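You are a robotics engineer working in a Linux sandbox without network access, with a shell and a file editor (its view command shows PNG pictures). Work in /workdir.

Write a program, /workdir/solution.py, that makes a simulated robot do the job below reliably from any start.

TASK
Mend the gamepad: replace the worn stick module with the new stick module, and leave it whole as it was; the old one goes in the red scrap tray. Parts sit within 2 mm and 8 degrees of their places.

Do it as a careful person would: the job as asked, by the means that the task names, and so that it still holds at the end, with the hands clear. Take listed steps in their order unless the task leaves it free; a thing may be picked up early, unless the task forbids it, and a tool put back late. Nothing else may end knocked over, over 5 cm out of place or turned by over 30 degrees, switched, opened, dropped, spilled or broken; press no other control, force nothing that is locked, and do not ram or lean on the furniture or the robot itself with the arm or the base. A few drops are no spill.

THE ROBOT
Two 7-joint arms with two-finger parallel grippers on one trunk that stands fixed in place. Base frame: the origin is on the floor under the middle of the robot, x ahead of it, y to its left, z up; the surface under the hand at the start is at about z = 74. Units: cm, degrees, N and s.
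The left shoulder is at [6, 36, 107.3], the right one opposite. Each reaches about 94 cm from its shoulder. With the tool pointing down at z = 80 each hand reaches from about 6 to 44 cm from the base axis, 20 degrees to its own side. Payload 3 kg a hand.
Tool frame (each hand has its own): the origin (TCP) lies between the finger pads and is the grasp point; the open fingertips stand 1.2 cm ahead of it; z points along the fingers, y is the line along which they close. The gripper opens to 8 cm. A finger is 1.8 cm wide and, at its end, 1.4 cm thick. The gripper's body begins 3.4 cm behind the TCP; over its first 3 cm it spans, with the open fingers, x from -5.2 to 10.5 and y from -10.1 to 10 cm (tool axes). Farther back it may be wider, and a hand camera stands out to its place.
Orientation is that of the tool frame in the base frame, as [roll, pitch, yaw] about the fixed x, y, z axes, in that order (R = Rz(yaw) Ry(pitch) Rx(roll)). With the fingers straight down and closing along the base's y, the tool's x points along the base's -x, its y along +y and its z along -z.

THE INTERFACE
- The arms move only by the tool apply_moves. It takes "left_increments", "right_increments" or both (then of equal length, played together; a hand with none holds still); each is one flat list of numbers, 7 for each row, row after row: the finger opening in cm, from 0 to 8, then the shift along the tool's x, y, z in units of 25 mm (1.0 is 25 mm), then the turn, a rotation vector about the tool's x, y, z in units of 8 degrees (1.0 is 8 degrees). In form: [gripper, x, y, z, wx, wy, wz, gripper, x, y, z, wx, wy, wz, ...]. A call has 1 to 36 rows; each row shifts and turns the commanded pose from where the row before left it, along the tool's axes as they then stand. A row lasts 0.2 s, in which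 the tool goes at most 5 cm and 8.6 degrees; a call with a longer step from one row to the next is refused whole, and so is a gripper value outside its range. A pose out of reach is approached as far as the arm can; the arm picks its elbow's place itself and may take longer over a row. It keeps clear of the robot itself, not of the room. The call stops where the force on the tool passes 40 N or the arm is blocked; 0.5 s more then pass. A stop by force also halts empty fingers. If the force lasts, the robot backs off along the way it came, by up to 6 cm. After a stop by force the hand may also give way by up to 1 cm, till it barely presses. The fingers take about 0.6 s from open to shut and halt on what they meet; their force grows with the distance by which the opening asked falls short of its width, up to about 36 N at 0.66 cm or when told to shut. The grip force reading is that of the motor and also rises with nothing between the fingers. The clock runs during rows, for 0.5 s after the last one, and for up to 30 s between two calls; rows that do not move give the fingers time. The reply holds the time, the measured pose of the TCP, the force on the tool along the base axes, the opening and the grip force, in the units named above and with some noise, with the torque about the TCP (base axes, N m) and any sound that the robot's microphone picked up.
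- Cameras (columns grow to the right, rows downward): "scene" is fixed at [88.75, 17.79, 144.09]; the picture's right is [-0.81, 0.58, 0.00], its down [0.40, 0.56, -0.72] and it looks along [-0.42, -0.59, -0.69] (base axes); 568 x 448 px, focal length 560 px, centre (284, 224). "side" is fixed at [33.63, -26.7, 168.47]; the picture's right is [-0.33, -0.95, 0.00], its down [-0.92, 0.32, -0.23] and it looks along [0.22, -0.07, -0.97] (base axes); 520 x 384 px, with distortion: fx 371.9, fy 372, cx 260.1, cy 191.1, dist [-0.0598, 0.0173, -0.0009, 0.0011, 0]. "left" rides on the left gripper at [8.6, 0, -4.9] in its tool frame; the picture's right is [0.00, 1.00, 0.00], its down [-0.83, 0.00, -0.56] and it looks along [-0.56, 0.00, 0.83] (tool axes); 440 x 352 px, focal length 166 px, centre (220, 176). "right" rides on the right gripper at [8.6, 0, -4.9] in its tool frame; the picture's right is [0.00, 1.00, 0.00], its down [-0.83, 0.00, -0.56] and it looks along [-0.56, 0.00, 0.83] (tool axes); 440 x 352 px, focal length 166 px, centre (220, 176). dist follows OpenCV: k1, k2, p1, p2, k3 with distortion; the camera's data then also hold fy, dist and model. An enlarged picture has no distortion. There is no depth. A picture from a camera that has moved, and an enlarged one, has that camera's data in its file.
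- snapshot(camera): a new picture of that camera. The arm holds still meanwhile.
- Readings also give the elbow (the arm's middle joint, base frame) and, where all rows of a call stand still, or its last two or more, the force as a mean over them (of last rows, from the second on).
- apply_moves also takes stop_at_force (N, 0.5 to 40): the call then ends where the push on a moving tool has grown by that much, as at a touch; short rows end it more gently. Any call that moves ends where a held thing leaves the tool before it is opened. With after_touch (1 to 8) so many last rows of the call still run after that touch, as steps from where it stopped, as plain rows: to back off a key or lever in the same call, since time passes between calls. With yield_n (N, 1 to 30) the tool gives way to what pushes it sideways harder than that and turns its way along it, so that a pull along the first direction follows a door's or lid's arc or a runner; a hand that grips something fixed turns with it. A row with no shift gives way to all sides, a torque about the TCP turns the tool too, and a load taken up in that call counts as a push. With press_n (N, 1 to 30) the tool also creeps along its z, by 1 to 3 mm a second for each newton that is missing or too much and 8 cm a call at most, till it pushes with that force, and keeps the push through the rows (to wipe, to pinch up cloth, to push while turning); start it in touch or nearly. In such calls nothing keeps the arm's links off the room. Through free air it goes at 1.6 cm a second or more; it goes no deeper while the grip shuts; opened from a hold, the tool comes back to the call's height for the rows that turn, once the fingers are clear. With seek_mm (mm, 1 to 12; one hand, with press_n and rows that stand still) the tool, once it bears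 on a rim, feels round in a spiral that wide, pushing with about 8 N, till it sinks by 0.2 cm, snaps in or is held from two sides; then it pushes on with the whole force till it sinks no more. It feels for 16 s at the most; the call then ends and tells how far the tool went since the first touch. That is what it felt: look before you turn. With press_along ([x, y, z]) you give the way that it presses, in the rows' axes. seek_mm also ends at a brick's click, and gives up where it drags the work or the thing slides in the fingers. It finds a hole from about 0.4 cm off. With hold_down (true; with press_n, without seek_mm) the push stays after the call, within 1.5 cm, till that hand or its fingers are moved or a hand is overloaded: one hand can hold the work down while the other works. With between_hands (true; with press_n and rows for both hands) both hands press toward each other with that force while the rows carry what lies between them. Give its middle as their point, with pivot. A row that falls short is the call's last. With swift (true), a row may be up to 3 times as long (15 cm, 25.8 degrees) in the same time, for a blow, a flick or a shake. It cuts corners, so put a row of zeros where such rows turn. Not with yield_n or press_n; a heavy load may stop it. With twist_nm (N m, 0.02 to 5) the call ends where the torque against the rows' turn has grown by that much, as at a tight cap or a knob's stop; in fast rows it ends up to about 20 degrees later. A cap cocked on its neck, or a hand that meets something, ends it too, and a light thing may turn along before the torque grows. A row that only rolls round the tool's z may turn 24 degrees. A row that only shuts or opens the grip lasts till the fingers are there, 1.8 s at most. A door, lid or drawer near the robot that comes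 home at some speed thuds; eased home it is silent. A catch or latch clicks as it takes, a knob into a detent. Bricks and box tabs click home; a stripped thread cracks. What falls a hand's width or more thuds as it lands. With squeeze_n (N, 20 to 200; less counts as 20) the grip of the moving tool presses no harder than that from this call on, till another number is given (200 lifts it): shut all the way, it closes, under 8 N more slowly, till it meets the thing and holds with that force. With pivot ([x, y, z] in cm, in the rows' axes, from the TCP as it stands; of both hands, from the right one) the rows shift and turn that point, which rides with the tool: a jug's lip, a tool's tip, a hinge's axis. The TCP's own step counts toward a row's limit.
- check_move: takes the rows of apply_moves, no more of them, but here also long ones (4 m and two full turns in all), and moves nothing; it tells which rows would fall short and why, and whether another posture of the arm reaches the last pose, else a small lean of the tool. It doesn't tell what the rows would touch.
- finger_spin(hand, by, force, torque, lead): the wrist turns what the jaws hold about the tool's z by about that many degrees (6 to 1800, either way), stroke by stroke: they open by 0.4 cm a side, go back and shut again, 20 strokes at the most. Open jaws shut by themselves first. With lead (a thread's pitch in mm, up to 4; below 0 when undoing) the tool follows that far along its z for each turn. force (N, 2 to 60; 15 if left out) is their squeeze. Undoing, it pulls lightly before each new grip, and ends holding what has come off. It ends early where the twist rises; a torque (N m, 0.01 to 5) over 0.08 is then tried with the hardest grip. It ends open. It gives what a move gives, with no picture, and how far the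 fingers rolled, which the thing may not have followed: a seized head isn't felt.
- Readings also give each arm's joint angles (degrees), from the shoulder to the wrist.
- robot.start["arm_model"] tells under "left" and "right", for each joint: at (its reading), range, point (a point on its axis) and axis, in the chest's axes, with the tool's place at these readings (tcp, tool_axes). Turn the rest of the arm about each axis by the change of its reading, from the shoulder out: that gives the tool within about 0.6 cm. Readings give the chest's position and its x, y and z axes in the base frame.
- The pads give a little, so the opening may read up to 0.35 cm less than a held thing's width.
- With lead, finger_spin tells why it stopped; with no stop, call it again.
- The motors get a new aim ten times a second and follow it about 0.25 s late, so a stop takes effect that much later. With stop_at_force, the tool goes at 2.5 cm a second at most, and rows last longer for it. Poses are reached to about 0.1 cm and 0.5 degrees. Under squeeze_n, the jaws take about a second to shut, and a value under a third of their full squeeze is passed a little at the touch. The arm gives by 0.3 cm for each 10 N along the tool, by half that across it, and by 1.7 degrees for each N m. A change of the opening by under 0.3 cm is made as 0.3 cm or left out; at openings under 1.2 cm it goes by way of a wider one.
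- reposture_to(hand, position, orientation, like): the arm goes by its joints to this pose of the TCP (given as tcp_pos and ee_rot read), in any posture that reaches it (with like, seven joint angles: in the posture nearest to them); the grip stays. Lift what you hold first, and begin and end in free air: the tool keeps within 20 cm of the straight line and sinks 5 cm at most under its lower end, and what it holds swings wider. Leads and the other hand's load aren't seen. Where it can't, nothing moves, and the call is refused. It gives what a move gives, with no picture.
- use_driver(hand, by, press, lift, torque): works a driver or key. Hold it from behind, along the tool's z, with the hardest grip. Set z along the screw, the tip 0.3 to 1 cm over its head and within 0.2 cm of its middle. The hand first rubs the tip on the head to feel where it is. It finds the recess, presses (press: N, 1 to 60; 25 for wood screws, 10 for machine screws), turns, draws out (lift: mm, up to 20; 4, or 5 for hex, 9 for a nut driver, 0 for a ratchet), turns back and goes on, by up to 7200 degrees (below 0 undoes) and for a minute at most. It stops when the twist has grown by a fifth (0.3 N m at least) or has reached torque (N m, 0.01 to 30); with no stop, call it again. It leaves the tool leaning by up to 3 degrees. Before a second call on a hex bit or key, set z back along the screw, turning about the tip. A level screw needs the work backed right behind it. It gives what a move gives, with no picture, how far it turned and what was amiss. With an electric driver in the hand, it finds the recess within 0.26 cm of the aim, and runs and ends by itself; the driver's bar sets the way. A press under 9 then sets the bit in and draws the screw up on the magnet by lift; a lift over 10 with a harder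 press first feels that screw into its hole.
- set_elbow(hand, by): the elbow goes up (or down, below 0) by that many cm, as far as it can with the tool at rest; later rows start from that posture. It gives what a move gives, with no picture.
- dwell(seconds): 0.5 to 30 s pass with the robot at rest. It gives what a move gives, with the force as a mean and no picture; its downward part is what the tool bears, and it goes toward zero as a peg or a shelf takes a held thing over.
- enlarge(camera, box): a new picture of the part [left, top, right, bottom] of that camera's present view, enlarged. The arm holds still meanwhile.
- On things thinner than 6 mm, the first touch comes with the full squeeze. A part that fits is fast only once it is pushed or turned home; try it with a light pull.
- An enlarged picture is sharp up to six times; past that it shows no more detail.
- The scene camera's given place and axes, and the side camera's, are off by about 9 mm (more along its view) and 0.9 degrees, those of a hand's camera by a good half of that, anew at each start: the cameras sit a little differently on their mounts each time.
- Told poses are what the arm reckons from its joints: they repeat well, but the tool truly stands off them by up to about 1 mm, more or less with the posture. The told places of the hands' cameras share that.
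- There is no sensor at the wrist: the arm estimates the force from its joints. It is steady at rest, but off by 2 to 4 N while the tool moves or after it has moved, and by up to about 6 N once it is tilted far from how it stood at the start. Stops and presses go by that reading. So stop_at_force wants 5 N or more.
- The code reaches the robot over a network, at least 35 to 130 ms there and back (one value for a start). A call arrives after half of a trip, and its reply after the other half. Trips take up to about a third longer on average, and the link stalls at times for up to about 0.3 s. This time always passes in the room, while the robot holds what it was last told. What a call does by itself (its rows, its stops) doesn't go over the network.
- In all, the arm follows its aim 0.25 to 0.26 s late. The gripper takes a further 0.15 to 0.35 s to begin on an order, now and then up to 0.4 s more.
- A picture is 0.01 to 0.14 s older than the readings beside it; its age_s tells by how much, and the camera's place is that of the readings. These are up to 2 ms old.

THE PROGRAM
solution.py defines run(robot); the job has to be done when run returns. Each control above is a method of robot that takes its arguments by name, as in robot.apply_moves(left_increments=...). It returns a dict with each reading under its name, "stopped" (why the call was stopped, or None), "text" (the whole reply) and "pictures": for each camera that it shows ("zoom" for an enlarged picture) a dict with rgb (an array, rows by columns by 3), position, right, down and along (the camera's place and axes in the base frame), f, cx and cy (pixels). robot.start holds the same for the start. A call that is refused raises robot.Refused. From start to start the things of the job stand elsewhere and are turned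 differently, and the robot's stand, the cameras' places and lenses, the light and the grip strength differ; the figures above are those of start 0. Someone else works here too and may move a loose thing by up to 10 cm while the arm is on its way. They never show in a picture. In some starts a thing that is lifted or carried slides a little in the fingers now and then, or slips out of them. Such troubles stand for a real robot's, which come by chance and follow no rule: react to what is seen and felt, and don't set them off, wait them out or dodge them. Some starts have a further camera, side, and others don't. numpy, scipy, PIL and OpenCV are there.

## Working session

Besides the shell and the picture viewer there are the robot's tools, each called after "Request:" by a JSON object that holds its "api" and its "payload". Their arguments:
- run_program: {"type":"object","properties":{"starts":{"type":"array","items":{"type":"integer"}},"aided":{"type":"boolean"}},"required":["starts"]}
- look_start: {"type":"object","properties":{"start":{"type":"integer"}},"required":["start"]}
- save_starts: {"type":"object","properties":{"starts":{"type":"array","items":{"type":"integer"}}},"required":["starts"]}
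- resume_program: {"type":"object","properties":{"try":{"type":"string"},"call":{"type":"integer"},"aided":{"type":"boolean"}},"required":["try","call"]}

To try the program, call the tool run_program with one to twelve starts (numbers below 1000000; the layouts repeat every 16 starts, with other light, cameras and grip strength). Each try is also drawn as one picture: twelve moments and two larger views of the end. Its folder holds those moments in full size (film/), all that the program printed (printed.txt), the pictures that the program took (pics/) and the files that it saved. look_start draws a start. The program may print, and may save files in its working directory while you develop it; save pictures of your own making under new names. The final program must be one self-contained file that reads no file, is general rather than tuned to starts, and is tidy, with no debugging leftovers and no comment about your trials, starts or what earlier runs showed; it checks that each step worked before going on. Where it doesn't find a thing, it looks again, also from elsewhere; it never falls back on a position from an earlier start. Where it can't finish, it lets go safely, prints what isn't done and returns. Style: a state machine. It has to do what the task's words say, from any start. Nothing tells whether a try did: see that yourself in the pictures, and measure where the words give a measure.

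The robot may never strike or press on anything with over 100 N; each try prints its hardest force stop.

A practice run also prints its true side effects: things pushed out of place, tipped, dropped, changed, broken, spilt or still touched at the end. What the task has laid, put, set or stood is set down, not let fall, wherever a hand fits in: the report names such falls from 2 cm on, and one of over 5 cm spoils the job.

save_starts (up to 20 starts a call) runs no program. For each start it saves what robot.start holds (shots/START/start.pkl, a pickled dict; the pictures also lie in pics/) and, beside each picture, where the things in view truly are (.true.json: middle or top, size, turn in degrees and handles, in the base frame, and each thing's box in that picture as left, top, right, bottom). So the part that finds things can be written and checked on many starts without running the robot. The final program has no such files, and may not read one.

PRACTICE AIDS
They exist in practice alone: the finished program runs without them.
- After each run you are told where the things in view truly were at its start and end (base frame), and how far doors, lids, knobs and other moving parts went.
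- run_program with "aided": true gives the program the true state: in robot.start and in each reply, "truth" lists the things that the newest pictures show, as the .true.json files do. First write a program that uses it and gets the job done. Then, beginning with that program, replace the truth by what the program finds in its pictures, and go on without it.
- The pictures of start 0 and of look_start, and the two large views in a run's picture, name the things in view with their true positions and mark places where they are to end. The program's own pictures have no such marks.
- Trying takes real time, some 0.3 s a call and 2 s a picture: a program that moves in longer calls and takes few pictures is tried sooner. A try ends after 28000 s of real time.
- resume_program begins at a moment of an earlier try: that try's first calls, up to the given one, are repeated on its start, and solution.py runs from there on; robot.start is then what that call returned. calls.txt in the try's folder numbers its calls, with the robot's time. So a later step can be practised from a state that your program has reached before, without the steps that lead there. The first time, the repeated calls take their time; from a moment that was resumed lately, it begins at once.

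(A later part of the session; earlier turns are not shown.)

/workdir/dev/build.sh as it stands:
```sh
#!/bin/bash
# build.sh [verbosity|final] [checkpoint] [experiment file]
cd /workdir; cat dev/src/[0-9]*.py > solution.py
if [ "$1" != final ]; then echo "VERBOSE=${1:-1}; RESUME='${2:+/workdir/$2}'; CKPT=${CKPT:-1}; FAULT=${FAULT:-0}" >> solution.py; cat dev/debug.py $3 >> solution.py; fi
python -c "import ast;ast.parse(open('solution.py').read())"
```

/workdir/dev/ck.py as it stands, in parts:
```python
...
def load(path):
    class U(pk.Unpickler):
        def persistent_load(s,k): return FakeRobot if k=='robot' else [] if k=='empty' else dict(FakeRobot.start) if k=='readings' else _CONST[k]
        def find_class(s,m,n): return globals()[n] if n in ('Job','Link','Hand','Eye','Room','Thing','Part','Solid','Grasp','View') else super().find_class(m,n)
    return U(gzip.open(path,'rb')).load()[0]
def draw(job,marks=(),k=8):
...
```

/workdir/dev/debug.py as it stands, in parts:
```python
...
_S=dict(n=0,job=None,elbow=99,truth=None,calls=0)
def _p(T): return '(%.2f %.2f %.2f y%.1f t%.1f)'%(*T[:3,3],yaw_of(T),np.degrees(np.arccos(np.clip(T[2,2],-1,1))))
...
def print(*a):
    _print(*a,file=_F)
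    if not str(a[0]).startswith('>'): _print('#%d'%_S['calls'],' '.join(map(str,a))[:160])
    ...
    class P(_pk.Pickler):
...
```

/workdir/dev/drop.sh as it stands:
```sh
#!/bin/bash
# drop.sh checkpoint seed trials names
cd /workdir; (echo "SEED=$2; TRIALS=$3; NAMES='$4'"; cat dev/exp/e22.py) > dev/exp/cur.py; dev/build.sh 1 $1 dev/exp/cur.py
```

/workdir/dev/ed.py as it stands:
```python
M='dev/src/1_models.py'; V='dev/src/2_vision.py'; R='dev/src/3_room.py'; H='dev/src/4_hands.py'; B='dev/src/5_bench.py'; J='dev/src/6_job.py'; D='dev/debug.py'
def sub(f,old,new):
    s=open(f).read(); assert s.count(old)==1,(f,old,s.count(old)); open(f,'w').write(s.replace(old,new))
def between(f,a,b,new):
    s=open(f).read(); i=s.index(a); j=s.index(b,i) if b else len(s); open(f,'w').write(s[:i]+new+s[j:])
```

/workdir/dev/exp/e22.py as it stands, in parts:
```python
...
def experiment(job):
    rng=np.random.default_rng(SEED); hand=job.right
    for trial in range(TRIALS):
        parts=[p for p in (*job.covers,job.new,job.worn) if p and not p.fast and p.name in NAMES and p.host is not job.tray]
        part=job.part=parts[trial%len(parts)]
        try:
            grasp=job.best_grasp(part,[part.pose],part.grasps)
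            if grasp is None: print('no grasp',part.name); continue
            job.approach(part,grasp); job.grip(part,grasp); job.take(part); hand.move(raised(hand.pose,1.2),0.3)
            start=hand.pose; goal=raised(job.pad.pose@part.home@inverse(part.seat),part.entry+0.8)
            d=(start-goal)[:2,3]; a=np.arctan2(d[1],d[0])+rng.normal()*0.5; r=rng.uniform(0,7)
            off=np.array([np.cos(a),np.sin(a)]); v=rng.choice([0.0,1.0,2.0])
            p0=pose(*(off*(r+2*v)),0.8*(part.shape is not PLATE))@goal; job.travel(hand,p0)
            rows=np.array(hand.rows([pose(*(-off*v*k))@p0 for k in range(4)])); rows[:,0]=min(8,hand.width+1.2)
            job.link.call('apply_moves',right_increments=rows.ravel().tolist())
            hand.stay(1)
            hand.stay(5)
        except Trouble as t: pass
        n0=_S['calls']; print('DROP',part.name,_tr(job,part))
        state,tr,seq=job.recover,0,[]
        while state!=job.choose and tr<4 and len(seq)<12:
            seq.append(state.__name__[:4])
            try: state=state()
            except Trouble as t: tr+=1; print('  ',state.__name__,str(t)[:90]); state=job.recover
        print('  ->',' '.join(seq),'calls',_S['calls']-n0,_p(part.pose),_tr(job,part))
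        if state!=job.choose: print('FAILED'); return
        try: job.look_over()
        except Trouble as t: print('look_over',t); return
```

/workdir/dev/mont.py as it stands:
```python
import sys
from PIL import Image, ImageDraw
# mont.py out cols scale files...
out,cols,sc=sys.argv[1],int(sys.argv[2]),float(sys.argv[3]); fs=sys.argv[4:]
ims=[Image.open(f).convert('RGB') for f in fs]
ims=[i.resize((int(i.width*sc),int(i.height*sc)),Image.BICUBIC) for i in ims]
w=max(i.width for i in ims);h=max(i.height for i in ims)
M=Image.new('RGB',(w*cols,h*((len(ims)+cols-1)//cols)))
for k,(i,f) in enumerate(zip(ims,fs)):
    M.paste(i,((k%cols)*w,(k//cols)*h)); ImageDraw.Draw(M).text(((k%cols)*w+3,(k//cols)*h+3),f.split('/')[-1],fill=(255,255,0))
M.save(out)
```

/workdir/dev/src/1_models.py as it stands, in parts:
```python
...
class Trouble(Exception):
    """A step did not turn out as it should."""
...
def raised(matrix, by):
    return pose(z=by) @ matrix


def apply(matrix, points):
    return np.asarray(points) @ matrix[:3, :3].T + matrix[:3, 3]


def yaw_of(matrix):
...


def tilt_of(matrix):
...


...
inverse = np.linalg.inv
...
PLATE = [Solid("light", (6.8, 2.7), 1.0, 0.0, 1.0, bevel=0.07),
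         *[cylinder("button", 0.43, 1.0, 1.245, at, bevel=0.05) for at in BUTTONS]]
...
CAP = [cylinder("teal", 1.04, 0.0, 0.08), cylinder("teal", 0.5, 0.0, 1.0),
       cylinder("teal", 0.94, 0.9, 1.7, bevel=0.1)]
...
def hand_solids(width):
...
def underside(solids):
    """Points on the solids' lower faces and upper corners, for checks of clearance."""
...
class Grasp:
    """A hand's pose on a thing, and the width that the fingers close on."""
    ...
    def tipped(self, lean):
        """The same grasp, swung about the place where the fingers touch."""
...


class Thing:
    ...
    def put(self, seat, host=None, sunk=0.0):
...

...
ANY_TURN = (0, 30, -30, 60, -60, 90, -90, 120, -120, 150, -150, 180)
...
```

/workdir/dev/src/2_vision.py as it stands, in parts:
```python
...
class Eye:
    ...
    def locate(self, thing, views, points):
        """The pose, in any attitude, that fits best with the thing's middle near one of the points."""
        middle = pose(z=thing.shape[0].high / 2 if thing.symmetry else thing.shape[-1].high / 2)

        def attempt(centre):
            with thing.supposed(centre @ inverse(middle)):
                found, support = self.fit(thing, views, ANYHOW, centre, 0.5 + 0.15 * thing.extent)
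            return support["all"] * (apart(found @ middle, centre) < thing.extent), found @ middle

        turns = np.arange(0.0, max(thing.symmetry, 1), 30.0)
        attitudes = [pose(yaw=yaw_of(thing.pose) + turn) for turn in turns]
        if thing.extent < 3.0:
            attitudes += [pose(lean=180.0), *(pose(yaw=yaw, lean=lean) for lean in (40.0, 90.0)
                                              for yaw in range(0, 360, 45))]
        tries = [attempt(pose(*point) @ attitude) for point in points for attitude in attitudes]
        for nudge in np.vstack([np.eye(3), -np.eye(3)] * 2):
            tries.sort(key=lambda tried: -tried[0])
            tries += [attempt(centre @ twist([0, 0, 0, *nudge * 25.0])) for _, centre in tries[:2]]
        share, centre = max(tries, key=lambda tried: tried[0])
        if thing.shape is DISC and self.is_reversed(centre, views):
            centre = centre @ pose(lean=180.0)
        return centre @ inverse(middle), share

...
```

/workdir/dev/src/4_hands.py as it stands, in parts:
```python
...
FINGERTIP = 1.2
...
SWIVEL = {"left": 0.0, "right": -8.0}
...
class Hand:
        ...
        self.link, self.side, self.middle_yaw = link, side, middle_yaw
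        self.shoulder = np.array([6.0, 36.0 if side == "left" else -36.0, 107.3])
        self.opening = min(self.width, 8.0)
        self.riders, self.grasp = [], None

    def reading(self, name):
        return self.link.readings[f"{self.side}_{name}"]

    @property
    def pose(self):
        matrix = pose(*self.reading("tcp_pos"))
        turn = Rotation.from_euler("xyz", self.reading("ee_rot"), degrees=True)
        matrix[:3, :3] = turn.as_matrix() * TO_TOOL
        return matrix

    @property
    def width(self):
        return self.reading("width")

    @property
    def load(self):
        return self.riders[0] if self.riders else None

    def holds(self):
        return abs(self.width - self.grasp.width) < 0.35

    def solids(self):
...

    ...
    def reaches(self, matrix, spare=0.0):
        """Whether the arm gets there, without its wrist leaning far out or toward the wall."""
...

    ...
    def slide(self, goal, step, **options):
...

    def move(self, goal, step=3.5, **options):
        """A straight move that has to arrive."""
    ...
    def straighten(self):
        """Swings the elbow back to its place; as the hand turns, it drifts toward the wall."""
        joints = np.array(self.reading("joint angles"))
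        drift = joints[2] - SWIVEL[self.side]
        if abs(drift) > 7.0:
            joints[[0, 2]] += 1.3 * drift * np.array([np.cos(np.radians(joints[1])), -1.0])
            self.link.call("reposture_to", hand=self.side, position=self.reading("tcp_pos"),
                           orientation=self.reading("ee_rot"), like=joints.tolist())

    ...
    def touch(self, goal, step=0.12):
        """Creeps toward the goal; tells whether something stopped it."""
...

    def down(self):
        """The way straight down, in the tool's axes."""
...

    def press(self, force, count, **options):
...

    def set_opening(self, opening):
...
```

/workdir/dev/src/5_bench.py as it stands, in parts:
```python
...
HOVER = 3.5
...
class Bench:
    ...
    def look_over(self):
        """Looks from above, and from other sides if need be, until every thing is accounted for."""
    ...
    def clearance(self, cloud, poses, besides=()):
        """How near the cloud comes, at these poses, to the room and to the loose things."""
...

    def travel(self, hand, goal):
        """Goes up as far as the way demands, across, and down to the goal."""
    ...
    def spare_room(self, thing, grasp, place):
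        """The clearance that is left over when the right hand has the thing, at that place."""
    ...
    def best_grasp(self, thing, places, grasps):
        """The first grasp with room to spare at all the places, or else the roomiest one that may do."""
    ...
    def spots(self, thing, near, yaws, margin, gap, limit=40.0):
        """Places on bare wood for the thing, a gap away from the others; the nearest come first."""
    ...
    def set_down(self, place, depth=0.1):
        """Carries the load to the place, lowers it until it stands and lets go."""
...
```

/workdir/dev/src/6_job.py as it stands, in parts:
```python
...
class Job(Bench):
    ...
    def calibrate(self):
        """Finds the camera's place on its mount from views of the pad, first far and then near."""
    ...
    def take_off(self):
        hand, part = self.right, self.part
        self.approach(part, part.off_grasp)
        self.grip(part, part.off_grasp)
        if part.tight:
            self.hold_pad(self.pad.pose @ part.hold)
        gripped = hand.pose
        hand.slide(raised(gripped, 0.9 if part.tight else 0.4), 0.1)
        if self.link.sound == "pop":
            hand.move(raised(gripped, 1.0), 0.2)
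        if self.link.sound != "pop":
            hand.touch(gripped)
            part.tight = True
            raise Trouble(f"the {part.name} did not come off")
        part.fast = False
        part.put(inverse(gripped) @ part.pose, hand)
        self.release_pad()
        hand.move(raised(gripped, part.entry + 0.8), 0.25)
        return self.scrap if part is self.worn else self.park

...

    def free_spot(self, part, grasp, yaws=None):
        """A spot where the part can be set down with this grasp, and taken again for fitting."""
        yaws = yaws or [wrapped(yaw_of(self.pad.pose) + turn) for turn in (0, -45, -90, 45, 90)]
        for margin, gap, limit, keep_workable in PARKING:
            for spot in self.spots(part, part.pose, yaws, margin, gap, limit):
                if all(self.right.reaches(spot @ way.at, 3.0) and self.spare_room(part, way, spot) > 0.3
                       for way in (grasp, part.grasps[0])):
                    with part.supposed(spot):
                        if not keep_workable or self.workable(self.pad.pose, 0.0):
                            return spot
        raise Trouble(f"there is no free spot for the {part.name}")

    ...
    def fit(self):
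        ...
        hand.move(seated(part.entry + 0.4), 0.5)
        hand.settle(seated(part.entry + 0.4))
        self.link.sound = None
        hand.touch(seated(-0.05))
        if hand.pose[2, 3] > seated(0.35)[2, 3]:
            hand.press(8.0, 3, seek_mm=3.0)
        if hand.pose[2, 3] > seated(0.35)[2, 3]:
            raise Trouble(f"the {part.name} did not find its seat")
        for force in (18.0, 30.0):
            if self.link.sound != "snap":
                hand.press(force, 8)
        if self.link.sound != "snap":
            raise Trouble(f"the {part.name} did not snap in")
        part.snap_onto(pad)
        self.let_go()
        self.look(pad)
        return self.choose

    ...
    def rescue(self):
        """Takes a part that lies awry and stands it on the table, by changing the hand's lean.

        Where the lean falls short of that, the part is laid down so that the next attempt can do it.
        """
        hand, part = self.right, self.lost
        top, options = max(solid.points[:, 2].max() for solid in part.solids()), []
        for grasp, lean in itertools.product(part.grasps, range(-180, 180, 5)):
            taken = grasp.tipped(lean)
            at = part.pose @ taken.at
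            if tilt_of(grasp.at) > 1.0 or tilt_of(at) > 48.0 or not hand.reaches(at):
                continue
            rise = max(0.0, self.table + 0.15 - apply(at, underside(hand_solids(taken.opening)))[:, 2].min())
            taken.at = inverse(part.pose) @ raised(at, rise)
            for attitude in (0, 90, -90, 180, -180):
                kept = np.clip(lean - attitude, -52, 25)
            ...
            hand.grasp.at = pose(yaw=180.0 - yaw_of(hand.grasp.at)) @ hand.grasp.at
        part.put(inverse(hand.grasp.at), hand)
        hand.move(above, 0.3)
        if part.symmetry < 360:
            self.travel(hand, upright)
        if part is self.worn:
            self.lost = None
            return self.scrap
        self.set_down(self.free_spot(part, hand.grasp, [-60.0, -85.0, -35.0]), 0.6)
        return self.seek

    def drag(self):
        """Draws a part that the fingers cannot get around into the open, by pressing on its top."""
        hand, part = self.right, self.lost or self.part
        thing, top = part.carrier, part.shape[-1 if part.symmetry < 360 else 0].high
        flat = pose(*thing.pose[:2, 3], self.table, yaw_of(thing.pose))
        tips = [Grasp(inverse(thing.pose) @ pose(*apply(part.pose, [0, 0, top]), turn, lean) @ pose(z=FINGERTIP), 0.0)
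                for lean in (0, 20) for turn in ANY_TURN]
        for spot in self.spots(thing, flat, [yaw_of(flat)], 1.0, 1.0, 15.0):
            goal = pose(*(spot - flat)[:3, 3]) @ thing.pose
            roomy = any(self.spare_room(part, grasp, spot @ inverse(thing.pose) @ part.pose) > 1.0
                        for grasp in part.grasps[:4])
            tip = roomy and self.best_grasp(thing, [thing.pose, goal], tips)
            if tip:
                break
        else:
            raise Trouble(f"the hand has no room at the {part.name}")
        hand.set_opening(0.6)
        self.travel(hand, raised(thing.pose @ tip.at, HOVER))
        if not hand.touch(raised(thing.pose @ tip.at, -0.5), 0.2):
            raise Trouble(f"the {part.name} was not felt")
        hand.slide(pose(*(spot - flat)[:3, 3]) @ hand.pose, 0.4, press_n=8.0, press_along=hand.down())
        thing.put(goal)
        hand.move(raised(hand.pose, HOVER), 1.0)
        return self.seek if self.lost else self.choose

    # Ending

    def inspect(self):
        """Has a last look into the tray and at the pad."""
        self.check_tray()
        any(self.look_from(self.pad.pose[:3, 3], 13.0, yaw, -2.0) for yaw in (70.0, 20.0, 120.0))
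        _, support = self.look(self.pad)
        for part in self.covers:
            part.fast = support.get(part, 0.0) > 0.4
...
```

```bash
cd /workdir; for f in runs/056*/log.txt; do echo -n "${f:9:7}: "; grep "^>" $f | awk '{e=$NF; if(e!=p && NR>1) printf "%s->%s ", s, e; p=e; s=$2"_"$3}'; echo; done; cat > /tmp/e.py <<'E'
exec(open('dev/ed.py').read())
sub(H,'''        """Swings the elbow back to its place; as the hand turns, it drifts toward the wall."""
        joints = np.array(self.reading("joint angles"))
        drift = joints[2] - SWIVEL[self.side]
''','''        """Swings the elbow back to its place; as the hand turns, it drifts toward the wall."""
        joints = np.array(self.reading("joint angles"))
        drift = joints[2] - SWIVEL[self.side] * np.clip(joints[1] / 10.0, -2.0, 1.0)
''')
sub(J,'''        gripped = hand.pose
        hand.slide(raised(gripped, 0.9 if part.tight else 0.4), 0.1)
        if self.link.sound == "pop":
            hand.move(raised(gripped, 1.0), 0.2)
        if self.link.sound != "pop":
''','''        gripped = hand.pose
        hand.slide(raised(gripped, 0.9 if part.tight else 0.4), 0.1)
        if self.link.sound == "pop":
            hand.move(raised(gripped, 1.0), 0.2)
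        was_loose = part.tight and self.link.sound is None and hand.reading("force")[2] > -5.0
        if not (self.link.sound == "pop" or was_loose and hand.holds()):
''')
sub(J,'''        for force in (18.0, 30.0):
            if self.link.sound != "snap":
                hand.press(force, 8)
        if self.link.sound != "snap":
''','''        hand.press(30.0 if part.shape is PLATE else 20.0, 10)
        if self.link.sound != "snap":
            hand.press(30.0, 12)
        if self.link.sound != "snap":
''')
E
python /tmp/e.py; ls runs/056_start61/ck* | head -3; cat > dev/exp/e24.py <<'E'
def experiment(job):
    job.calibrate(); job.look_over(); print('elbow',_S['elbow'])
E
dev/build.sh 2 runs/056_start61/ck_023.pkl dev/exp/e24.py; sed -i 's/^    if control==.apply_moves.:$/    if control=="reposture_to" and VERBOSE>1: _log("REPOST",np.round(r["right_elbow"]).astype(int),np.round(r["right_joint angles"]).astype(int))\n&/' dev/debug.py;  dev/build.sh 2 runs/056_start61/ck_023.pkl dev/exp/e24.py
```

```text
start54: feel_table_#13->18 calibrate_#21->15 take_up_right->14 
start55: feel_table_#14->26 park_right->24 
start56: feel_table_#14->18 calibrate_#22->17 
start57: feel_table_#14->25 park_right->22 take_up_right->21 
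start58: feel_table_#12->26 calibrate_#20->20 
start59: feel_table_#13->20 calibrate_#21->17 
start60: feel_table_#14->16 choose_worn->15 inspect_right->14 
start61: feel_table_#13->16 calibrate_#23->11 
start62: feel_table_#14->24 choose_right->23 take_off_right->21 take_off_faceplate->20 take_up_right->19 
start63: feel_table_#14->16 calibrate_#22->12 
start64: feel_table_#14->20 calibrate_#23->17 
start65: feel_table_#14->19 calibrate_#22->17 
runs/056_start61/ck_023.pkl
runs/056_start61/ck_035.pkl
runs/056_start61/ck_062.pkl
```

Request:
{"api": "resume_program", "payload": {"try": "056_start61", "call": 23, "aided": true}}

```text
start 61: the program ran to its end; ended at 86 s after 42 calls; force stops 0; side effects: none; picture: runs/057_start61/film.png
truly, at the start (base frame, cm): gamepad shell middle [42.2, -33.7, 75.9], turned -98.0 degrees; stick module middle [44.3, -15.0, 76.0], turned -115.0 degrees; faceplate middle [44.2, -34.0, 76.8], turned -98.0 degrees; thumb cap middle [43.6, -32.0, 78.1], turned -98.0 degrees; thumb cap middle [43.1, -35.8, 78.1], turned -98.0 degrees; direction disc middle [45.4, -29.3, 77.7], turned -98.0 degrees; red scrap tray top [57.4, -23.0, 74.4], turned 83.0 degrees; pink parts holder middle [44.3, -15.0, 74.5], turned -115.0 degrees; blue plug middle [47.4, 2.6, 74.6], turned -90.0 degrees; blue plug middle [47.4, 7.4, 74.6], turned -90.0 degrees; red scrap tray middle [57.4, -23.0, 75.0], turned -97.0 degrees; blue lead middle [36.2, 5.0, 74.3]; orange plug middle [47.4, 13.6, 74.5], turned -90.0 degrees; orange plug middle [47.4, 18.4, 74.5], turned -90.0 degrees; orange lead middle [36.2, 16.0, 74.3]; gamepad leaflet middle [77.9, -26.6, 87.3], turned -94.0 degrees
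truly, at the end (base frame, cm): gamepad shell middle [42.2, -33.7, 75.9], turned -98.0 degrees; stick module middle [44.3, -15.0, 76.0], turned -115.0 degrees; faceplate middle [44.2, -34.0, 76.8], turned -98.0 degrees; thumb cap middle [43.6, -32.0, 78.1], turned -98.0 degrees; thumb cap middle [43.1, -35.8, 78.1], turned -98.0 degrees; direction disc middle [45.4, -29.3, 77.7], turned -98.0 degrees; red scrap tray top [57.4, -23.0, 74.4], turned 83.0 degrees; pink parts holder middle [44.3, -15.0, 74.5], turned -115.0 degrees; green lead middle [36.2, 27.0, 74.3]; red scrap tray middle [57.4, -23.0, 75.0], turned -97.0 degrees; lens brush middle [37.0, 49.0, 78.4], turned -90.0 degrees; blue plug middle [47.4, 2.6, 74.6], turned -90.0 degrees; orange lead middle [36.2, 16.0, 74.3]; green plug middle [47.7, 29.4, 74.6], turned -90.0 degrees; green plug middle [47.7, 24.6, 74.6], turned -90.0 degrees; blue plug middle [47.4, 7.4, 74.6], turned -90.0 degrees
#65 elbow 16.810000000000002
```

```bash
cd /workdir; grep -v " fit " $(ls -d runs/057*)/log.txt | sed 's/F \[[^]]*\] w [0-9.]*//' | cut -c1-150
```

```text
> calibrate  #23 t35 elb 99
   #24 r [34.49, -21.9, 79.19] [179.9, -0.4, 179.9]  E [ 17 -30 138] [ 30   7  -2 169   7   4  21] {} 
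   #25 r [34.51, -21.93, 88.23] [179.9, -0.3, 179.9]  E [  5 -37 140] [ 31 -17  -5 171  -3  26  28] {} 
   REPOST [  4 -35 140] [ 16 -17  13 171   9  26  20]
   #27 r [48.41, -24.69, 100.97] [-180.0, 0.0, 179.9]  E [  6 -35 140] [  8 -14   7 144   2  50  14] {} 
   #30 r [51.66, -29.39, 101.0] [180.0, -0.1, -144.9]  E [  8 -36 140] [  9 -10   0 140   0  50 -27] {} 
   REPOST [  8 -35 140] [ -1 -10  10 140   2  50 -28]
   #32 r [54.95, -34.21, 100.98] [179.8, -0.2, -109.6]  E [ 11 -36 140] [ -2  -5   4 134   0  51 -68] {} 
   #35 r [46.58, -31.69, 100.93] [179.9, 0.0, -74.7]  E [  3 -36 140] [   4  -20    2  149    1   50 -100] {} 
   REPOST [  3 -33 140] [  -9  -20   15  149    7   51 -104]
   #37 r [38.09, -29.14, 100.98] [180.0, -0.1, -39.4]  E [ -6 -35 138] [   3  -36    9  162    7   54 -134] {} 
   #38 r [38.14, -29.12, 96.05] [180.0, 0.1, -40.2]  E [ -3 -35 139] [   2  -30   11  166    8   44 -134] {} 
   #41 r [47.91, -32.77, 96.01] [179.7, 0.2, -70.1]  E [  7 -34 140] [  -8  -12   13  150    4   42 -109] {} 
   #42 r [47.96, -32.68, 88.97] [-179.6, -0.2, -69.9]  E [ 13 -35 139] [  -8   -2   13  153    1   29 -106] {} 
   REPOST [ 13 -35 139] [  -8   -2   13  153    1   29 -106]
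   #46 r [45.56, -30.31, 88.98] [-180.0, 0.3, -110.0]  E [ 11 -34 139] [ -8  -5  16 156   4  28 -64] {} 
   REPOST [ 11 -35 140] [  2  -5   7 156   2  28 -64]
   #48 r [45.59, -30.33, 85.97] [-179.8, 0.1, -110.2]  E [ 14 -35 139] [  1   1   7 156   0  23 -62] {} 
   REPOST [ 14 -35 139] [  1   1   7 156   0  23 -62]
   #52 r [45.56, -30.35, 89.0] [-179.8, 0.1, -110.3]  E [ 11 -35 140] [  2  -5   7 156   1  28 -62] {} 
   #53 r [44.49, -30.19, 89.03] [-179.7, 0.2, -142.2]  E [ 10 -35 140] [  0  -7  10 158   2  28 -30] {} 
   #54 r [43.5, -30.13, 89.01] [-179.9, -0.2, -169.9]  E [ 10 -34 140] [ -2  -8  12 160   3  28  -3] {} 
   #57 r [43.51, -30.18, 97.96] [-179.9, -0.2, -169.7]  E [  2 -34 140] [ -1 -22  10 156   5  46  -5] {} 
   #58 r [45.21, -25.65, 100.57] [-180.0, -6.6, -149.1]  E [  5 -34 140] [  3 -17  12 145   2  57 -17] {} 
   #59 r [46.83, -21.18, 103.18] [-179.8, -12.9, -128.5]  E [  8 -34 140] [  7 -11  15 135  -4  67 -28] {} 
   #60 r [48.37, -17.22, 105.45] [179.5, -18.8, -110.4]  E [ 10 -33 140] [ 10  -5  18 125 -11  75 -37] {} 
   REPOST [ 11 -33 140] [ 19  -5   9 125 -11  75 -37]
   #62 r [49.95, -12.73, 108.06] [-179.9, -25.1, -89.8]  E [ 12 -31 139] [ 22  -1  13 117 -20  79 -48] {} 
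   REPOST [ 12 -31 139] [ 22  -1  13 117 -20  79 -48]
elbow 16.810000000000002
```

```bash
cd /workdir; dev/drop.sh runs/046_start49/ck_248.pkl 1 8 "new module"
```

```text
(no output)
```

Request:
{"api": "resume_program", "payload": {"try": "046_start49", "call": 248, "aided": true}}

```text
start 49: the program ran to its end; ended at 701 s after 210 calls; force stops 1, the hardest at 40 N; side effects: none; picture: runs/058_start49/film.png
truly, at the start (base frame, cm): gamepad shell middle [57.9, -29.5, 75.9], turned -93.0 degrees; stick module middle [74.2, -14.3, 76.0], turned -85.0 degrees; faceplate middle [59.9, -29.6, 76.8], turned -93.0 degrees; thumb cap middle [59.1, -27.7, 78.1], turned -93.0 degrees; thumb cap middle [58.9, -31.5, 78.1], turned -93.0 degrees; direction disc middle [60.8, -24.9, 77.7], turned -93.0 degrees; red scrap tray top [55.0, -9.5, 74.4], turned 90.0 degrees; blue plug middle [57.4, 2.6, 74.6], turned -90.0 degrees; red scrap tray middle [55.0, -9.5, 75.0], turned -90.0 degrees; blue plug middle [57.4, 7.4, 74.6], turned -90.0 degrees; pink parts holder middle [74.2, -14.3, 74.5], turned -85.0 degrees; orange plug middle [57.4, 13.6, 74.5], turned -90.0 degrees; blue lead middle [46.2, 5.0, 74.3]; orange plug middle [57.4, 18.4, 74.5], turned -90.0 degrees; wiring chart middle [89.4, 21.5, 92.8], turned -90.0 degrees; orange lead middle [46.2, 16.0, 74.3]
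truly, at the end (base frame, cm): gamepad shell middle [58.0, -29.5, 75.9], turned -94.0 degrees; stick module middle [62.8, -20.1, 75.0], turned 39.0 degrees; stick module middle [58.9, -31.5, 76.8], turned -94.0 degrees; faceplate middle [70.4, -29.6, 74.6], turned -93.0 degrees; thumb cap middle [50.2, -29.1, 74.9], turned -93.0 degrees; thumb cap middle [66.5, -40.5, 74.9], turned -93.0 degrees; direction disc middle [62.4, -17.2, 74.4], turned -93.0 degrees; worn stick module middle [55.0, -9.4, 75.8], turned -124.0 degrees; red scrap tray top [55.0, -9.5, 74.4], turned 90.0 degrees; pink parts holder middle [74.2, -14.3, 74.5], turned -85.0 degrees; red scrap tray middle [55.0, -9.5, 75.0], turned -90.0 degrees; gamepad leaflet middle [90.7, -28.9, 87.3], turned -98.0 degrees; blue plug middle [57.4, 2.6, 74.6], turned -90.0 degrees; blue plug middle [57.4, 7.4, 74.6], turned -90.0 degrees; blue lead middle [46.2, 5.0, 74.3]; orange plug middle [57.4, 13.6, 74.5], turned -90.0 degrees
#268 DROP new module [([63.2, -19.4, 75.0], 90)]
#268 LOST new module (63.37 -22.42 77.85 y-93.7 t0.2) pad (59.98 -29.62 74.05 y-93.8 t0.0)
#458   -> reco seek resc drag seek resc drag seek resc drag seek resc calls 190 (61.71 -20.98 75.03 y-141.0 t89.9) [([62.8, -20.1, 75.0], 90)]
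#458 FAILED
```

```bash
cd /workdir; grep -v " fit \(hol\|scr\|rig\|left\|face\|dire\|game\)" runs/058_start49/log.txt | sed 's/ E \[[^]]*\]//' | cut -c1-200 | head -40; ls runs/058_start49/*locate* | head -3; python dev/mont.py dev/o.png 1 1.0 $(ls runs/058_start49/*locate* | head -1) $(ls runs/058_start49/*locate* | tail -1)
```

```text
DROP new module [([63.2, -19.4, 75.0], 90)]
LOST new module (63.37 -22.42 77.85 y-93.7 t0.2) pad (59.98 -29.62 74.05 y-93.8 t0.0)
> recover new module #268 t429 elb 20
> seek new module #271 t435 elb 20
   blobs [ 62.62 -19.82  75.59]
   blobs [ 62.59 -19.79  75.42]
   f42 LOCATE new module [[ 62.59 -19.79  75.42]] (62.14 -20.27 75.00 y-140.2 t88.2) 0.95 T[-0. -0. -0.] y40.0 t90 cpu 2
> rescue new module #305 t478 elb 20
> drag new module #305 t478 elb 20
   #312 r [64.47, -18.86, 77.43] [179.9, 20.0, -59.9] F [2.3, 0.0, 0.8] w 0.56  {} stopped in row 15 (right hand): TOUCH
   #313 r [68.99, -14.75, 75.45] [179.9, 19.7, -60.2] F [-0.2, -2.0, -0.2] w 0.46  {'press_n': 8.0} 
> seek new module #315 t498 elb 20
   blobs [ 62.33 -20.11  75.63]
   blobs [ 62.28 -20.07  75.44]
   f57 LOCATE new module [[ 62.28 -20.07  75.44]] (61.83 -20.57 75.00 y-140.2 t88.7) 0.91 T[-0. -0. -0.] y40.0 t90 cpu 2
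> rescue new module #356 t551 elb 20
> drag new module #356 t551 elb 20
   #363 r [64.01, -19.11, 77.46] [180.0, 20.0, -90.1] F [1.0, 0.3, 2.3] w 0.62  {} stopped in row 15 (right hand): TOUCH
   #364 r [69.96, -17.89, 75.45] [-179.9, 19.8, -90.3] F [-4.7, -4.9, 8.1] w 0.69  {'press_n': 8.0} 
> seek new module #366 t572 elb 20
   blobs [ 62.26 -20.59  75.58]
   blobs [ 62.16 -20.47  75.48]
   f72 LOCATE new module [[ 62.16 -20.47  75.48]] (61.71 -20.99 75.00 y-140.0 t88.4) 0.86 T[-0.1 -0.  -0. ] y40.0 t90 cpu 2
> rescue new module #405 t624 elb 20
> drag new module #405 t624 elb 20
   #413 r [64.64, -19.33, 76.91] [-179.9, 20.0, 0.1] F [2.2, 0.2, -1.1] w 0.58  {} stopped in row 19 (right hand): TOUCH
   #414 r [66.24, -18.34, 75.48] [180.0, 20.5, 0.1] F [-0.5, 0.8, 0.8] w 0.56  {'press_n': 8.0} stopped in row 7 (right hand): the force on the tool passed its limit at 40 N (the readings are from aft
> seek new module #415 t644 elb 20
   blobs [ 62.28 -20.58  75.59]
   blobs [ 62.19 -20.45  75.46]
   f87 LOCATE new module [[ 62.19 -20.45  75.46]] (61.71 -20.98 75.03 y-141.0 t89.9) 0.86 T[-0.  0. -0.] y39.0 t90 cpu 2
> rescue new module #457 t698 elb 20
  -> reco seek resc drag seek resc drag seek resc drag seek resc calls 190 (61.71 -20.98 75.03 y-141.0 t89.9) [([62.8, -20.1, 75.0], 90)]
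FAILED
runs/058_start49/f042_locate.jpg
runs/058_start49/f057_locate.jpg
runs/058_start49/f072_locate.jpg
```

View /workdir/dev/o.png

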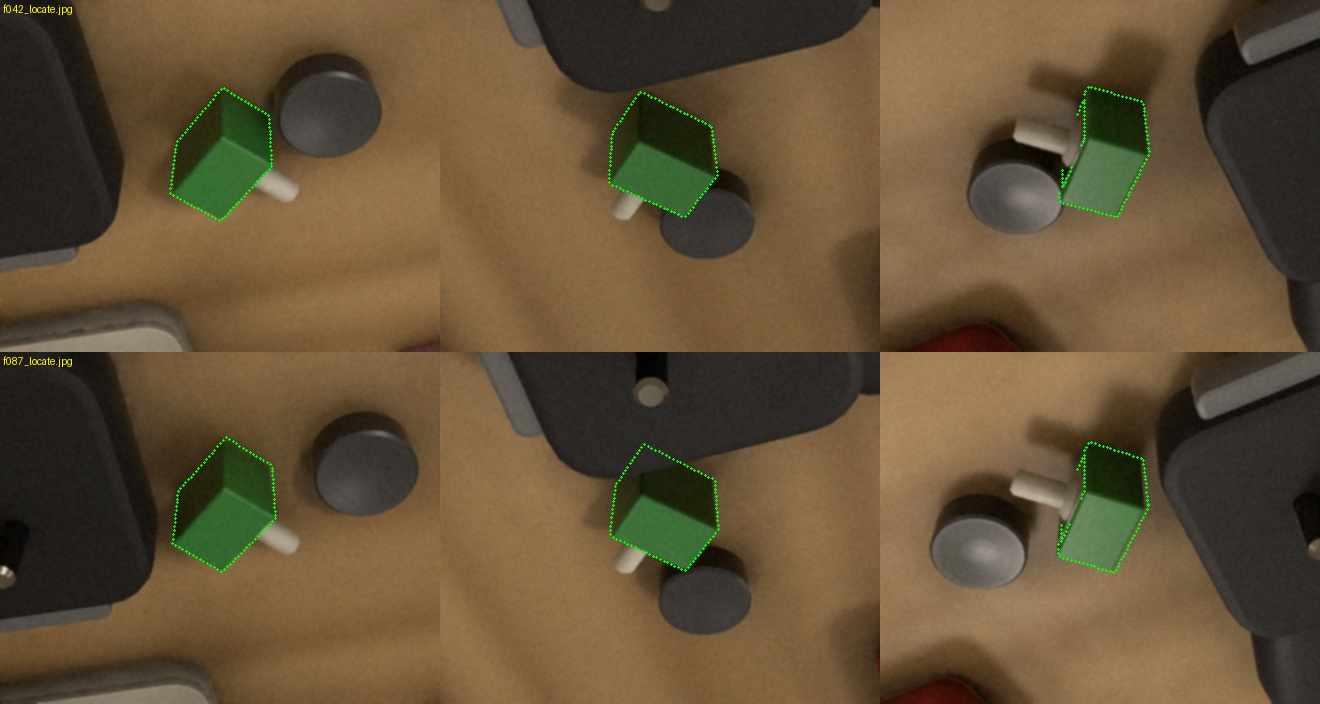

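```bash
cd /workdir; cat > /tmp/e.py <<'E'
exec(open('dev/ed.py').read())
sub(M,'''    @property
    def carrier(self):''','''    @property
    def middle(self):
        """The middle of its body, in its own frame."""
        return pose(z=self.shape[-1 if self.shape is CAP else 0].high / 2)

    @property
    def top(self):
        return max(solid.points[:, 2].max() for solid in self.solids())

    @property
    def carrier(self):''')
sub(V,'''        middle = pose(z=thing.shape[0].high / 2 if thing.symmetry else thing.shape[-1].high / 2)
''','''        middle = thing.middle
''')
sub(J,'''        hand, part = self.right, self.lost
        top, options = max(solid.points[:, 2].max() for solid in part.solids()), []
''','''        hand, part = self.right, self.lost
        top, options = part.top, []
''')
between(J,'    def drag(self):','    # Ending','''    def drag(self):
        """Draws a part that the fingers cannot get around into the open, by pressing on its top."""
        hand, part = self.right, self.lost or self.part
        thing = part.carrier
        at, shift = self.way_out(part)
        hand.set_opening(0.4)
        self.travel(hand, raised(at, HOVER))
        if not hand.touch(raised(at, -0.6), 0.2):
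            raise Trouble(f"the {part.name} was not felt")
        hand.slide(shift @ hand.pose, 0.4, press_n=8.0, press_along=hand.down())
        thing.put(shift @ thing.pose)
        hand.move(raised(hand.pose, HOVER), 1.0)
        return self.seek if self.lost else self.choose

    def way_out(self, part):
        """The pose in which the fingertips rest on the part, and the shift that frees the part."""
        thing, (x, y, _) = part.carrier, (part.pose @ part.middle)[:3, 3]
        flat, cloud = pose(x, y, self.table, yaw_of(part.pose)), underside(thing.solids())
        tips = [Grasp(inverse(thing.pose) @ pose(x, y, part.top, turn, lean) @ pose(z=FINGERTIP), 0.0, 0.4)
                for lean in (0, 20) for turn in ANY_TURN]
        cramped = min(self.clearance(cloud, [pose()], [thing])[1], 0.3)
        for gap in (3.5, 1.0):
            for spot in self.spots(thing, flat, [yaw_of(flat)], 1.0, gap, 15.0):
                shifts = [pose(*share * (spot - flat)[:3, 3]) for share in np.linspace(0.0, 1.0, 12)]
                if (self.clearance(cloud, shifts, [thing])[1] > cramped - 0.2
                        and any(self.spare_room(part, way, spot) > 1.0 for way in part.grasps[:4])):
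                    tip = self.best_grasp(thing, [shift @ thing.pose for shift in shifts[::3]], tips)
                    if tip:
                        return thing.pose @ tip.at, shifts[-1]
        raise Trouble(f"the hand has no room at the {part.name}")

''')
E
python /tmp/e.py; dev/drop.sh runs/046_start49/ck_248.pkl 1 8 "new module"
```

```text
(no output)
```

Request:
{"api": "resume_program", "payload": {"try": "046_start49", "call": 248, "aided": true}}

```text
start 49: the program ran to its end; ended at 892 s after 346 calls; force stops 0; side effects: none; picture: runs/059_start49/film.png
truly, at the start (base frame, cm): gamepad shell middle [57.9, -29.5, 75.9], turned -93.0 degrees; stick module middle [74.2, -14.3, 76.0], turned -85.0 degrees; faceplate middle [59.9, -29.6, 76.8], turned -93.0 degrees; thumb cap middle [59.1, -27.7, 78.1], turned -93.0 degrees; thumb cap middle [58.9, -31.5, 78.1], turned -93.0 degrees; direction disc middle [60.8, -24.9, 77.7], turned -93.0 degrees; red scrap tray top [55.0, -9.5, 74.4], turned 90.0 degrees; blue plug middle [57.4, 2.6, 74.6], turned -90.0 degrees; red scrap tray middle [55.0, -9.5, 75.0], turned -90.0 degrees; blue plug middle [57.4, 7.4, 74.6], turned -90.0 degrees; pink parts holder middle [74.2, -14.3, 74.5], turned -85.0 degrees; orange plug middle [57.4, 13.6, 74.5], turned -90.0 degrees; blue lead middle [46.2, 5.0, 74.3]; orange plug middle [57.4, 18.4, 74.5], turned -90.0 degrees; wiring chart middle [89.4, 21.5, 92.8], turned -90.0 degrees; orange lead middle [46.2, 16.0, 74.3]
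truly, at the end (base frame, cm): gamepad shell middle [58.0, -29.5, 75.9], turned -94.0 degrees; stick module middle [66.3, -11.9, 75.0], turned 95.0 degrees; stick module middle [58.9, -31.5, 76.8], turned -94.0 degrees; faceplate middle [70.4, -29.6, 74.6], turned -93.0 degrees; thumb cap middle [66.5, -40.5, 74.9], turned -93.0 degrees; direction disc middle [62.4, -17.2, 74.4], turned -93.0 degrees; worn stick module middle [55.0, -9.4, 75.8], turned -124.0 degrees; red scrap tray top [55.0, -9.5, 74.4], turned 90.0 degrees; red scrap tray middle [55.0, -9.5, 75.0], turned -90.0 degrees; pink parts holder middle [74.2, -14.3, 74.5], turned -85.0 degrees; blue plug middle [57.4, 2.6, 74.6], turned -90.0 degrees; blue plug middle [57.4, 7.4, 74.6], turned -90.0 degrees; blue lead middle [46.2, 5.0, 74.3]; orange plug middle [57.4, 13.6, 74.5], turned -90.0 degrees; gamepad leaflet middle [90.7, -28.9, 87.3], turned -98.0 degrees; orange plug middle [57.4, 18.4, 74.5], turned -90.0 degrees
#267 DROP new module [([67.6, -16.1, 75.0], 90)]
#267 LOST new module (63.32 -22.44 77.87 y-93.8 t0.3) pad (59.98 -29.62 74.05 y-93.8 t0.0)
#594   -> reco seek resc seek resc seek resc seek resc seek resc seek calls 327 (66.47 -13.32 75.03 y-84.9 t88.1) [([66.3, -11.9, 75.0], 90)]
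#594 FAILED
```

```bash
cd /workdir; grep -v " fit \(hol\|scr\|rig\|left\|face\|dire\|game\)" runs/059_start49/log.txt | grep -v blobs | sed 's/ E \[[^]]*\]//' | cut -c1-200 | head -30; python dev/mont.py dev/o.png 1 0.8 $(ls runs/059_start49/*locate* | head -3)
```

```text
DROP new module [([67.6, -16.1, 75.0], 90)]
LOST new module (63.32 -22.44 77.87 y-93.8 t0.3) pad (59.98 -29.62 74.05 y-93.8 t0.0)
> recover new module #267 t428 elb 20
> seek new module #270 t434 elb 20
   f42 LOCATE new module [[ 67.   -16.56  75.45]] (66.40 -16.73 75.01 y-153.9 t87.9) 0.92 T[-0.1  0.  -0.1] y48.0 t90 cpu 2
> rescue new module #303 t475 elb 20
   GRIP [ 29  40 -11 106  12  34 -16] new module hand (67.58 -16.14 75.86 y26.1 t2.2) rel (0.80 0.00 1.35 y180.0 t90.0) w 1.9 spare 2.10
   #324 r [66.15, -11.62, 75.85] [-179.8, 0.1, -85.1] F [0.3, -0.3, 0.9] w 1.94  {} stopped in row 14 (right hand): TOUCH
> seek new module #326 t515 elb 20
   f57 LOCATE new module [[ 66.23 -12.35  75.26]] (66.26 -13.05 75.00 y-85.7 t88.1) 0.99 T[-0.1 -0.  -0.1] y95.0 t90 cpu 2
> rescue new module #364 t563 elb 20
   GRIP [ 23  40  -1 105   4  34 -76] new module hand (66.15 -11.73 75.85 y94.3 t2.1) rel (0.80 0.00 1.35 y180.0 t90.0) w 1.9 spare 1.72
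> seek new module #385 t598 elb 20
   f72 LOCATE new module [[ 66.31 -12.41  75.25]] (66.34 -13.11 74.99 y-85.0 t88.3) 0.99 T[-0.  0. -0.] y95.0 t90 cpu 2
> rescue new module #422 t645 elb 20
   GRIP [ 23  40  -2 104   4  36 -76] new module hand (66.23 -11.79 75.83 y95.0 t1.7) rel (0.80 -0.00 1.35 y180.0 t90.0) w 1.9 spare 1.71
   #440 r [66.33, -11.78, 75.96] [-179.9, 0.1, -85.1] F [1.3, 1.3, 0.2] w 1.94  {} stopped in row 14 (right hand): TOUCH
> seek new module #442 t680 elb 20
   f87 LOCATE new module [[ 66.31 -12.51  75.26]] (66.35 -13.21 75.03 y-85.2 t88.2) 0.99 T[-0.   0.  -0.1] y95.0 t90 cpu 2
> rescue new module #479 t727 elb 20
   GRIP [ 24  40  -2 105   5  34 -77] new module hand (66.23 -11.89 75.87 y94.8 t2.0) rel (0.80 -0.00 1.35 y180.0 t90.0) w 1.9 spare 1.79
   #497 r [66.25, -11.88, 75.8] [179.9, -0.3, -84.9] F [0.0, -1.9, -0.4] w 1.94  {} stopped in row 14 (right hand): TOUCH
> seek new module #499 t762 elb 20
   f102 LOCATE new module [[ 66.32 -12.56  75.27]] (66.38 -13.26 75.03 y-84.6 t88.4) 1.00 T[-0.  -0.  -0.1] y96.0 t90 cpu 2
> rescue new module #536 t809 elb 20
   GRIP [ 23  40  -2 105   4  34 -77] new module hand (66.24 -11.94 75.86 y95.4 t1.8) rel (0.80 -0.00 1.35 y180.0 t90.0) w 1.9 spare 1.80
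   #554 r [66.34, -11.95, 75.93] [179.9, -0.2, -84.9] F [1.5, -0.6, 0.7] w 1.94  {} stopped in row 14 (right hand): TOUCH
> seek new module #556 t843 elb 20
   f117 LOCATE new module [[ 66.42 -12.61  75.26]] (66.47 -13.32 75.03 y-84.9 t88.1) 0.99 T[-0.   0.  -0.1] y95.0 t90 cpu 2
  -> reco seek resc seek resc seek resc seek resc seek resc seek calls 327 (66.47 -13.32 75.03 y-84.9 t88.1) [([66.3, -11.9, 75.0], 90)]
```

View /workdir/dev/o.png

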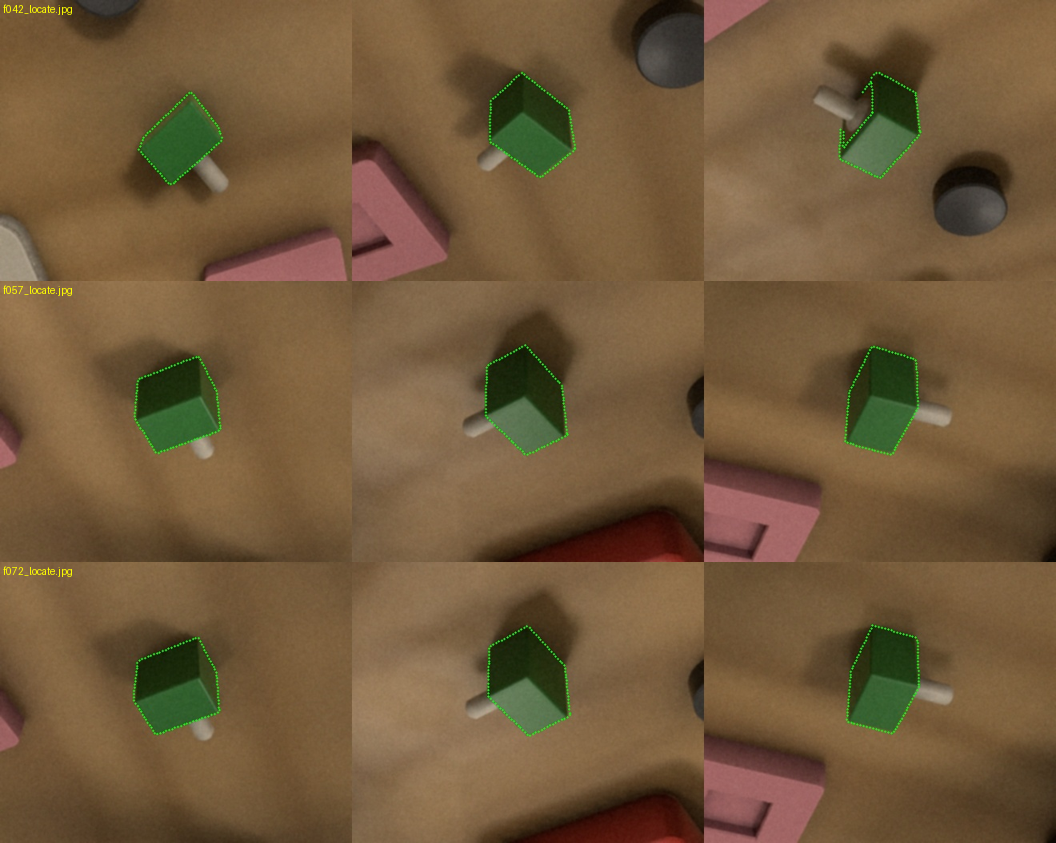

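```bash
cd /workdir; cat > /tmp/r.py <<'E'
exec(open('/workdir/dev/ck.py').read())
j=load('runs/059_start49/ck_364.pkl'); j.link.readings.update(right_width=8.0); part=j.lost; hand=j.right
print(_p(part.pose),part.top)
for g in part.grasps[:4]:
  for lean in range(-90,90,10):
    t=g.tipped(lean); at=part.pose@t.at
    if tilt_of(at)>48: continue
    rise=max(0.0,j.table+0.15-apply(at,underside(hand_solids(t.opening)))[:,2].min())
    t.at=inverse(part.pose)@raised(at,rise)
    print(round(yaw_of(g.at)),lean,_p(at),hand.reaches(at),'rise %.2f'%rise,j.clearance(underside(hand_solids(t.opening)),[raised(at,rise)],[part]),'%.2f'%j.spare_room(part,t,part.pose))
E
python /tmp/r.py
```

```text
(66.26 -13.05 75.00 y-85.7 t88.1) 76.07010798215569
180 50 (66.11 -11.21 75.68 y94.3 t38.1) True rise 0.09 [-0.25  0.69] -1.25
180 60 (66.12 -11.33 75.76 y94.3 t28.1) True rise 0.00 [-0.25  0.94] -1.25
180 70 (66.13 -11.46 75.81 y94.3 t18.1) True rise 0.00 [-0.25  1.13] -1.25
180 80 (66.14 -11.59 75.84 y94.3 t8.1) True rise 0.00 [-0.25  1.59] -1.25
0 -90 (66.15 -11.73 75.85 y-85.7 t2.1) False rise 0.00 [-0.25  2.12] -9.00
0 -80 (66.14 -11.59 75.84 y-85.7 t8.1) False rise 0.00 [-0.25  1.59] -9.00
0 -70 (66.13 -11.46 75.81 y-85.7 t18.1) False rise 0.00 [-0.25  1.13] -9.00
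0 -60 (66.12 -11.33 75.76 y-85.7 t28.1) False rise 0.00 [-0.25  0.94] -9.00
0 -50 (66.11 -11.21 75.68 y-85.7 t38.1) False rise 1.90 [-0.25  1.99] -9.00
```

```bash
cd /workdir; cat >> /tmp/r.py <<'E'
for lean in (50,80,90):
    t=part.grasps[0].tipped(lean); P=apply(part.pose@t.at,underside(hand_solids(t.opening))); c=j.room.clearance(P); print(lean,P[np.argmin(c)],c.min(),j.table,j.room.table)
cv2.imwrite('dev/o.png',draw(j,[(part.pose[:3,3],(0,0,255))]))
E
python /tmp/r.py | tail -3
```

```text
50 [67.06 -1.84 79.11] -0.25 74.05 74.05
80 [ 69.63  -2.93 102.99] -0.25 74.05 74.05
90 [67.4  -6.58 80.54] 2.893974321227323 74.05 74.05
```

```bash
cd /workdir; cat > /tmp/e.py <<'E'
exec(open('dev/ed.py').read())
sub(J,'''    def free_spot(self, part, grasp, yaws=None):
        """A spot where the part can be set down with this grasp, and taken again for fitting."""
''','''    def free_spot(self, part, *grasps, yaws=None):
        """A spot with room for these grasps on the part, and for the one that it is fitted with."""
''')
sub(J,"for way in (grasp, part.grasps[0])):","for way in (*grasps, part.grasps[0])):")
sub(J,'''        self.set_down(self.free_spot(part, hand.grasp, [-60.0, -85.0, -35.0]), 0.6)
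''','''        again = part.grasps[0].tipped(-38.0)
        self.set_down(self.free_spot(part, hand.grasp, again, yaws=[-60.0, -48.0]), 0.6)
''')
E
python /tmp/e.py; sed -i 's/len(seq)<12/len(seq)<14/' dev/exp/e22.py; dev/drop.sh runs/046_start49/ck_248.pkl 1 8 "new module"
```

```text
(no output)
```

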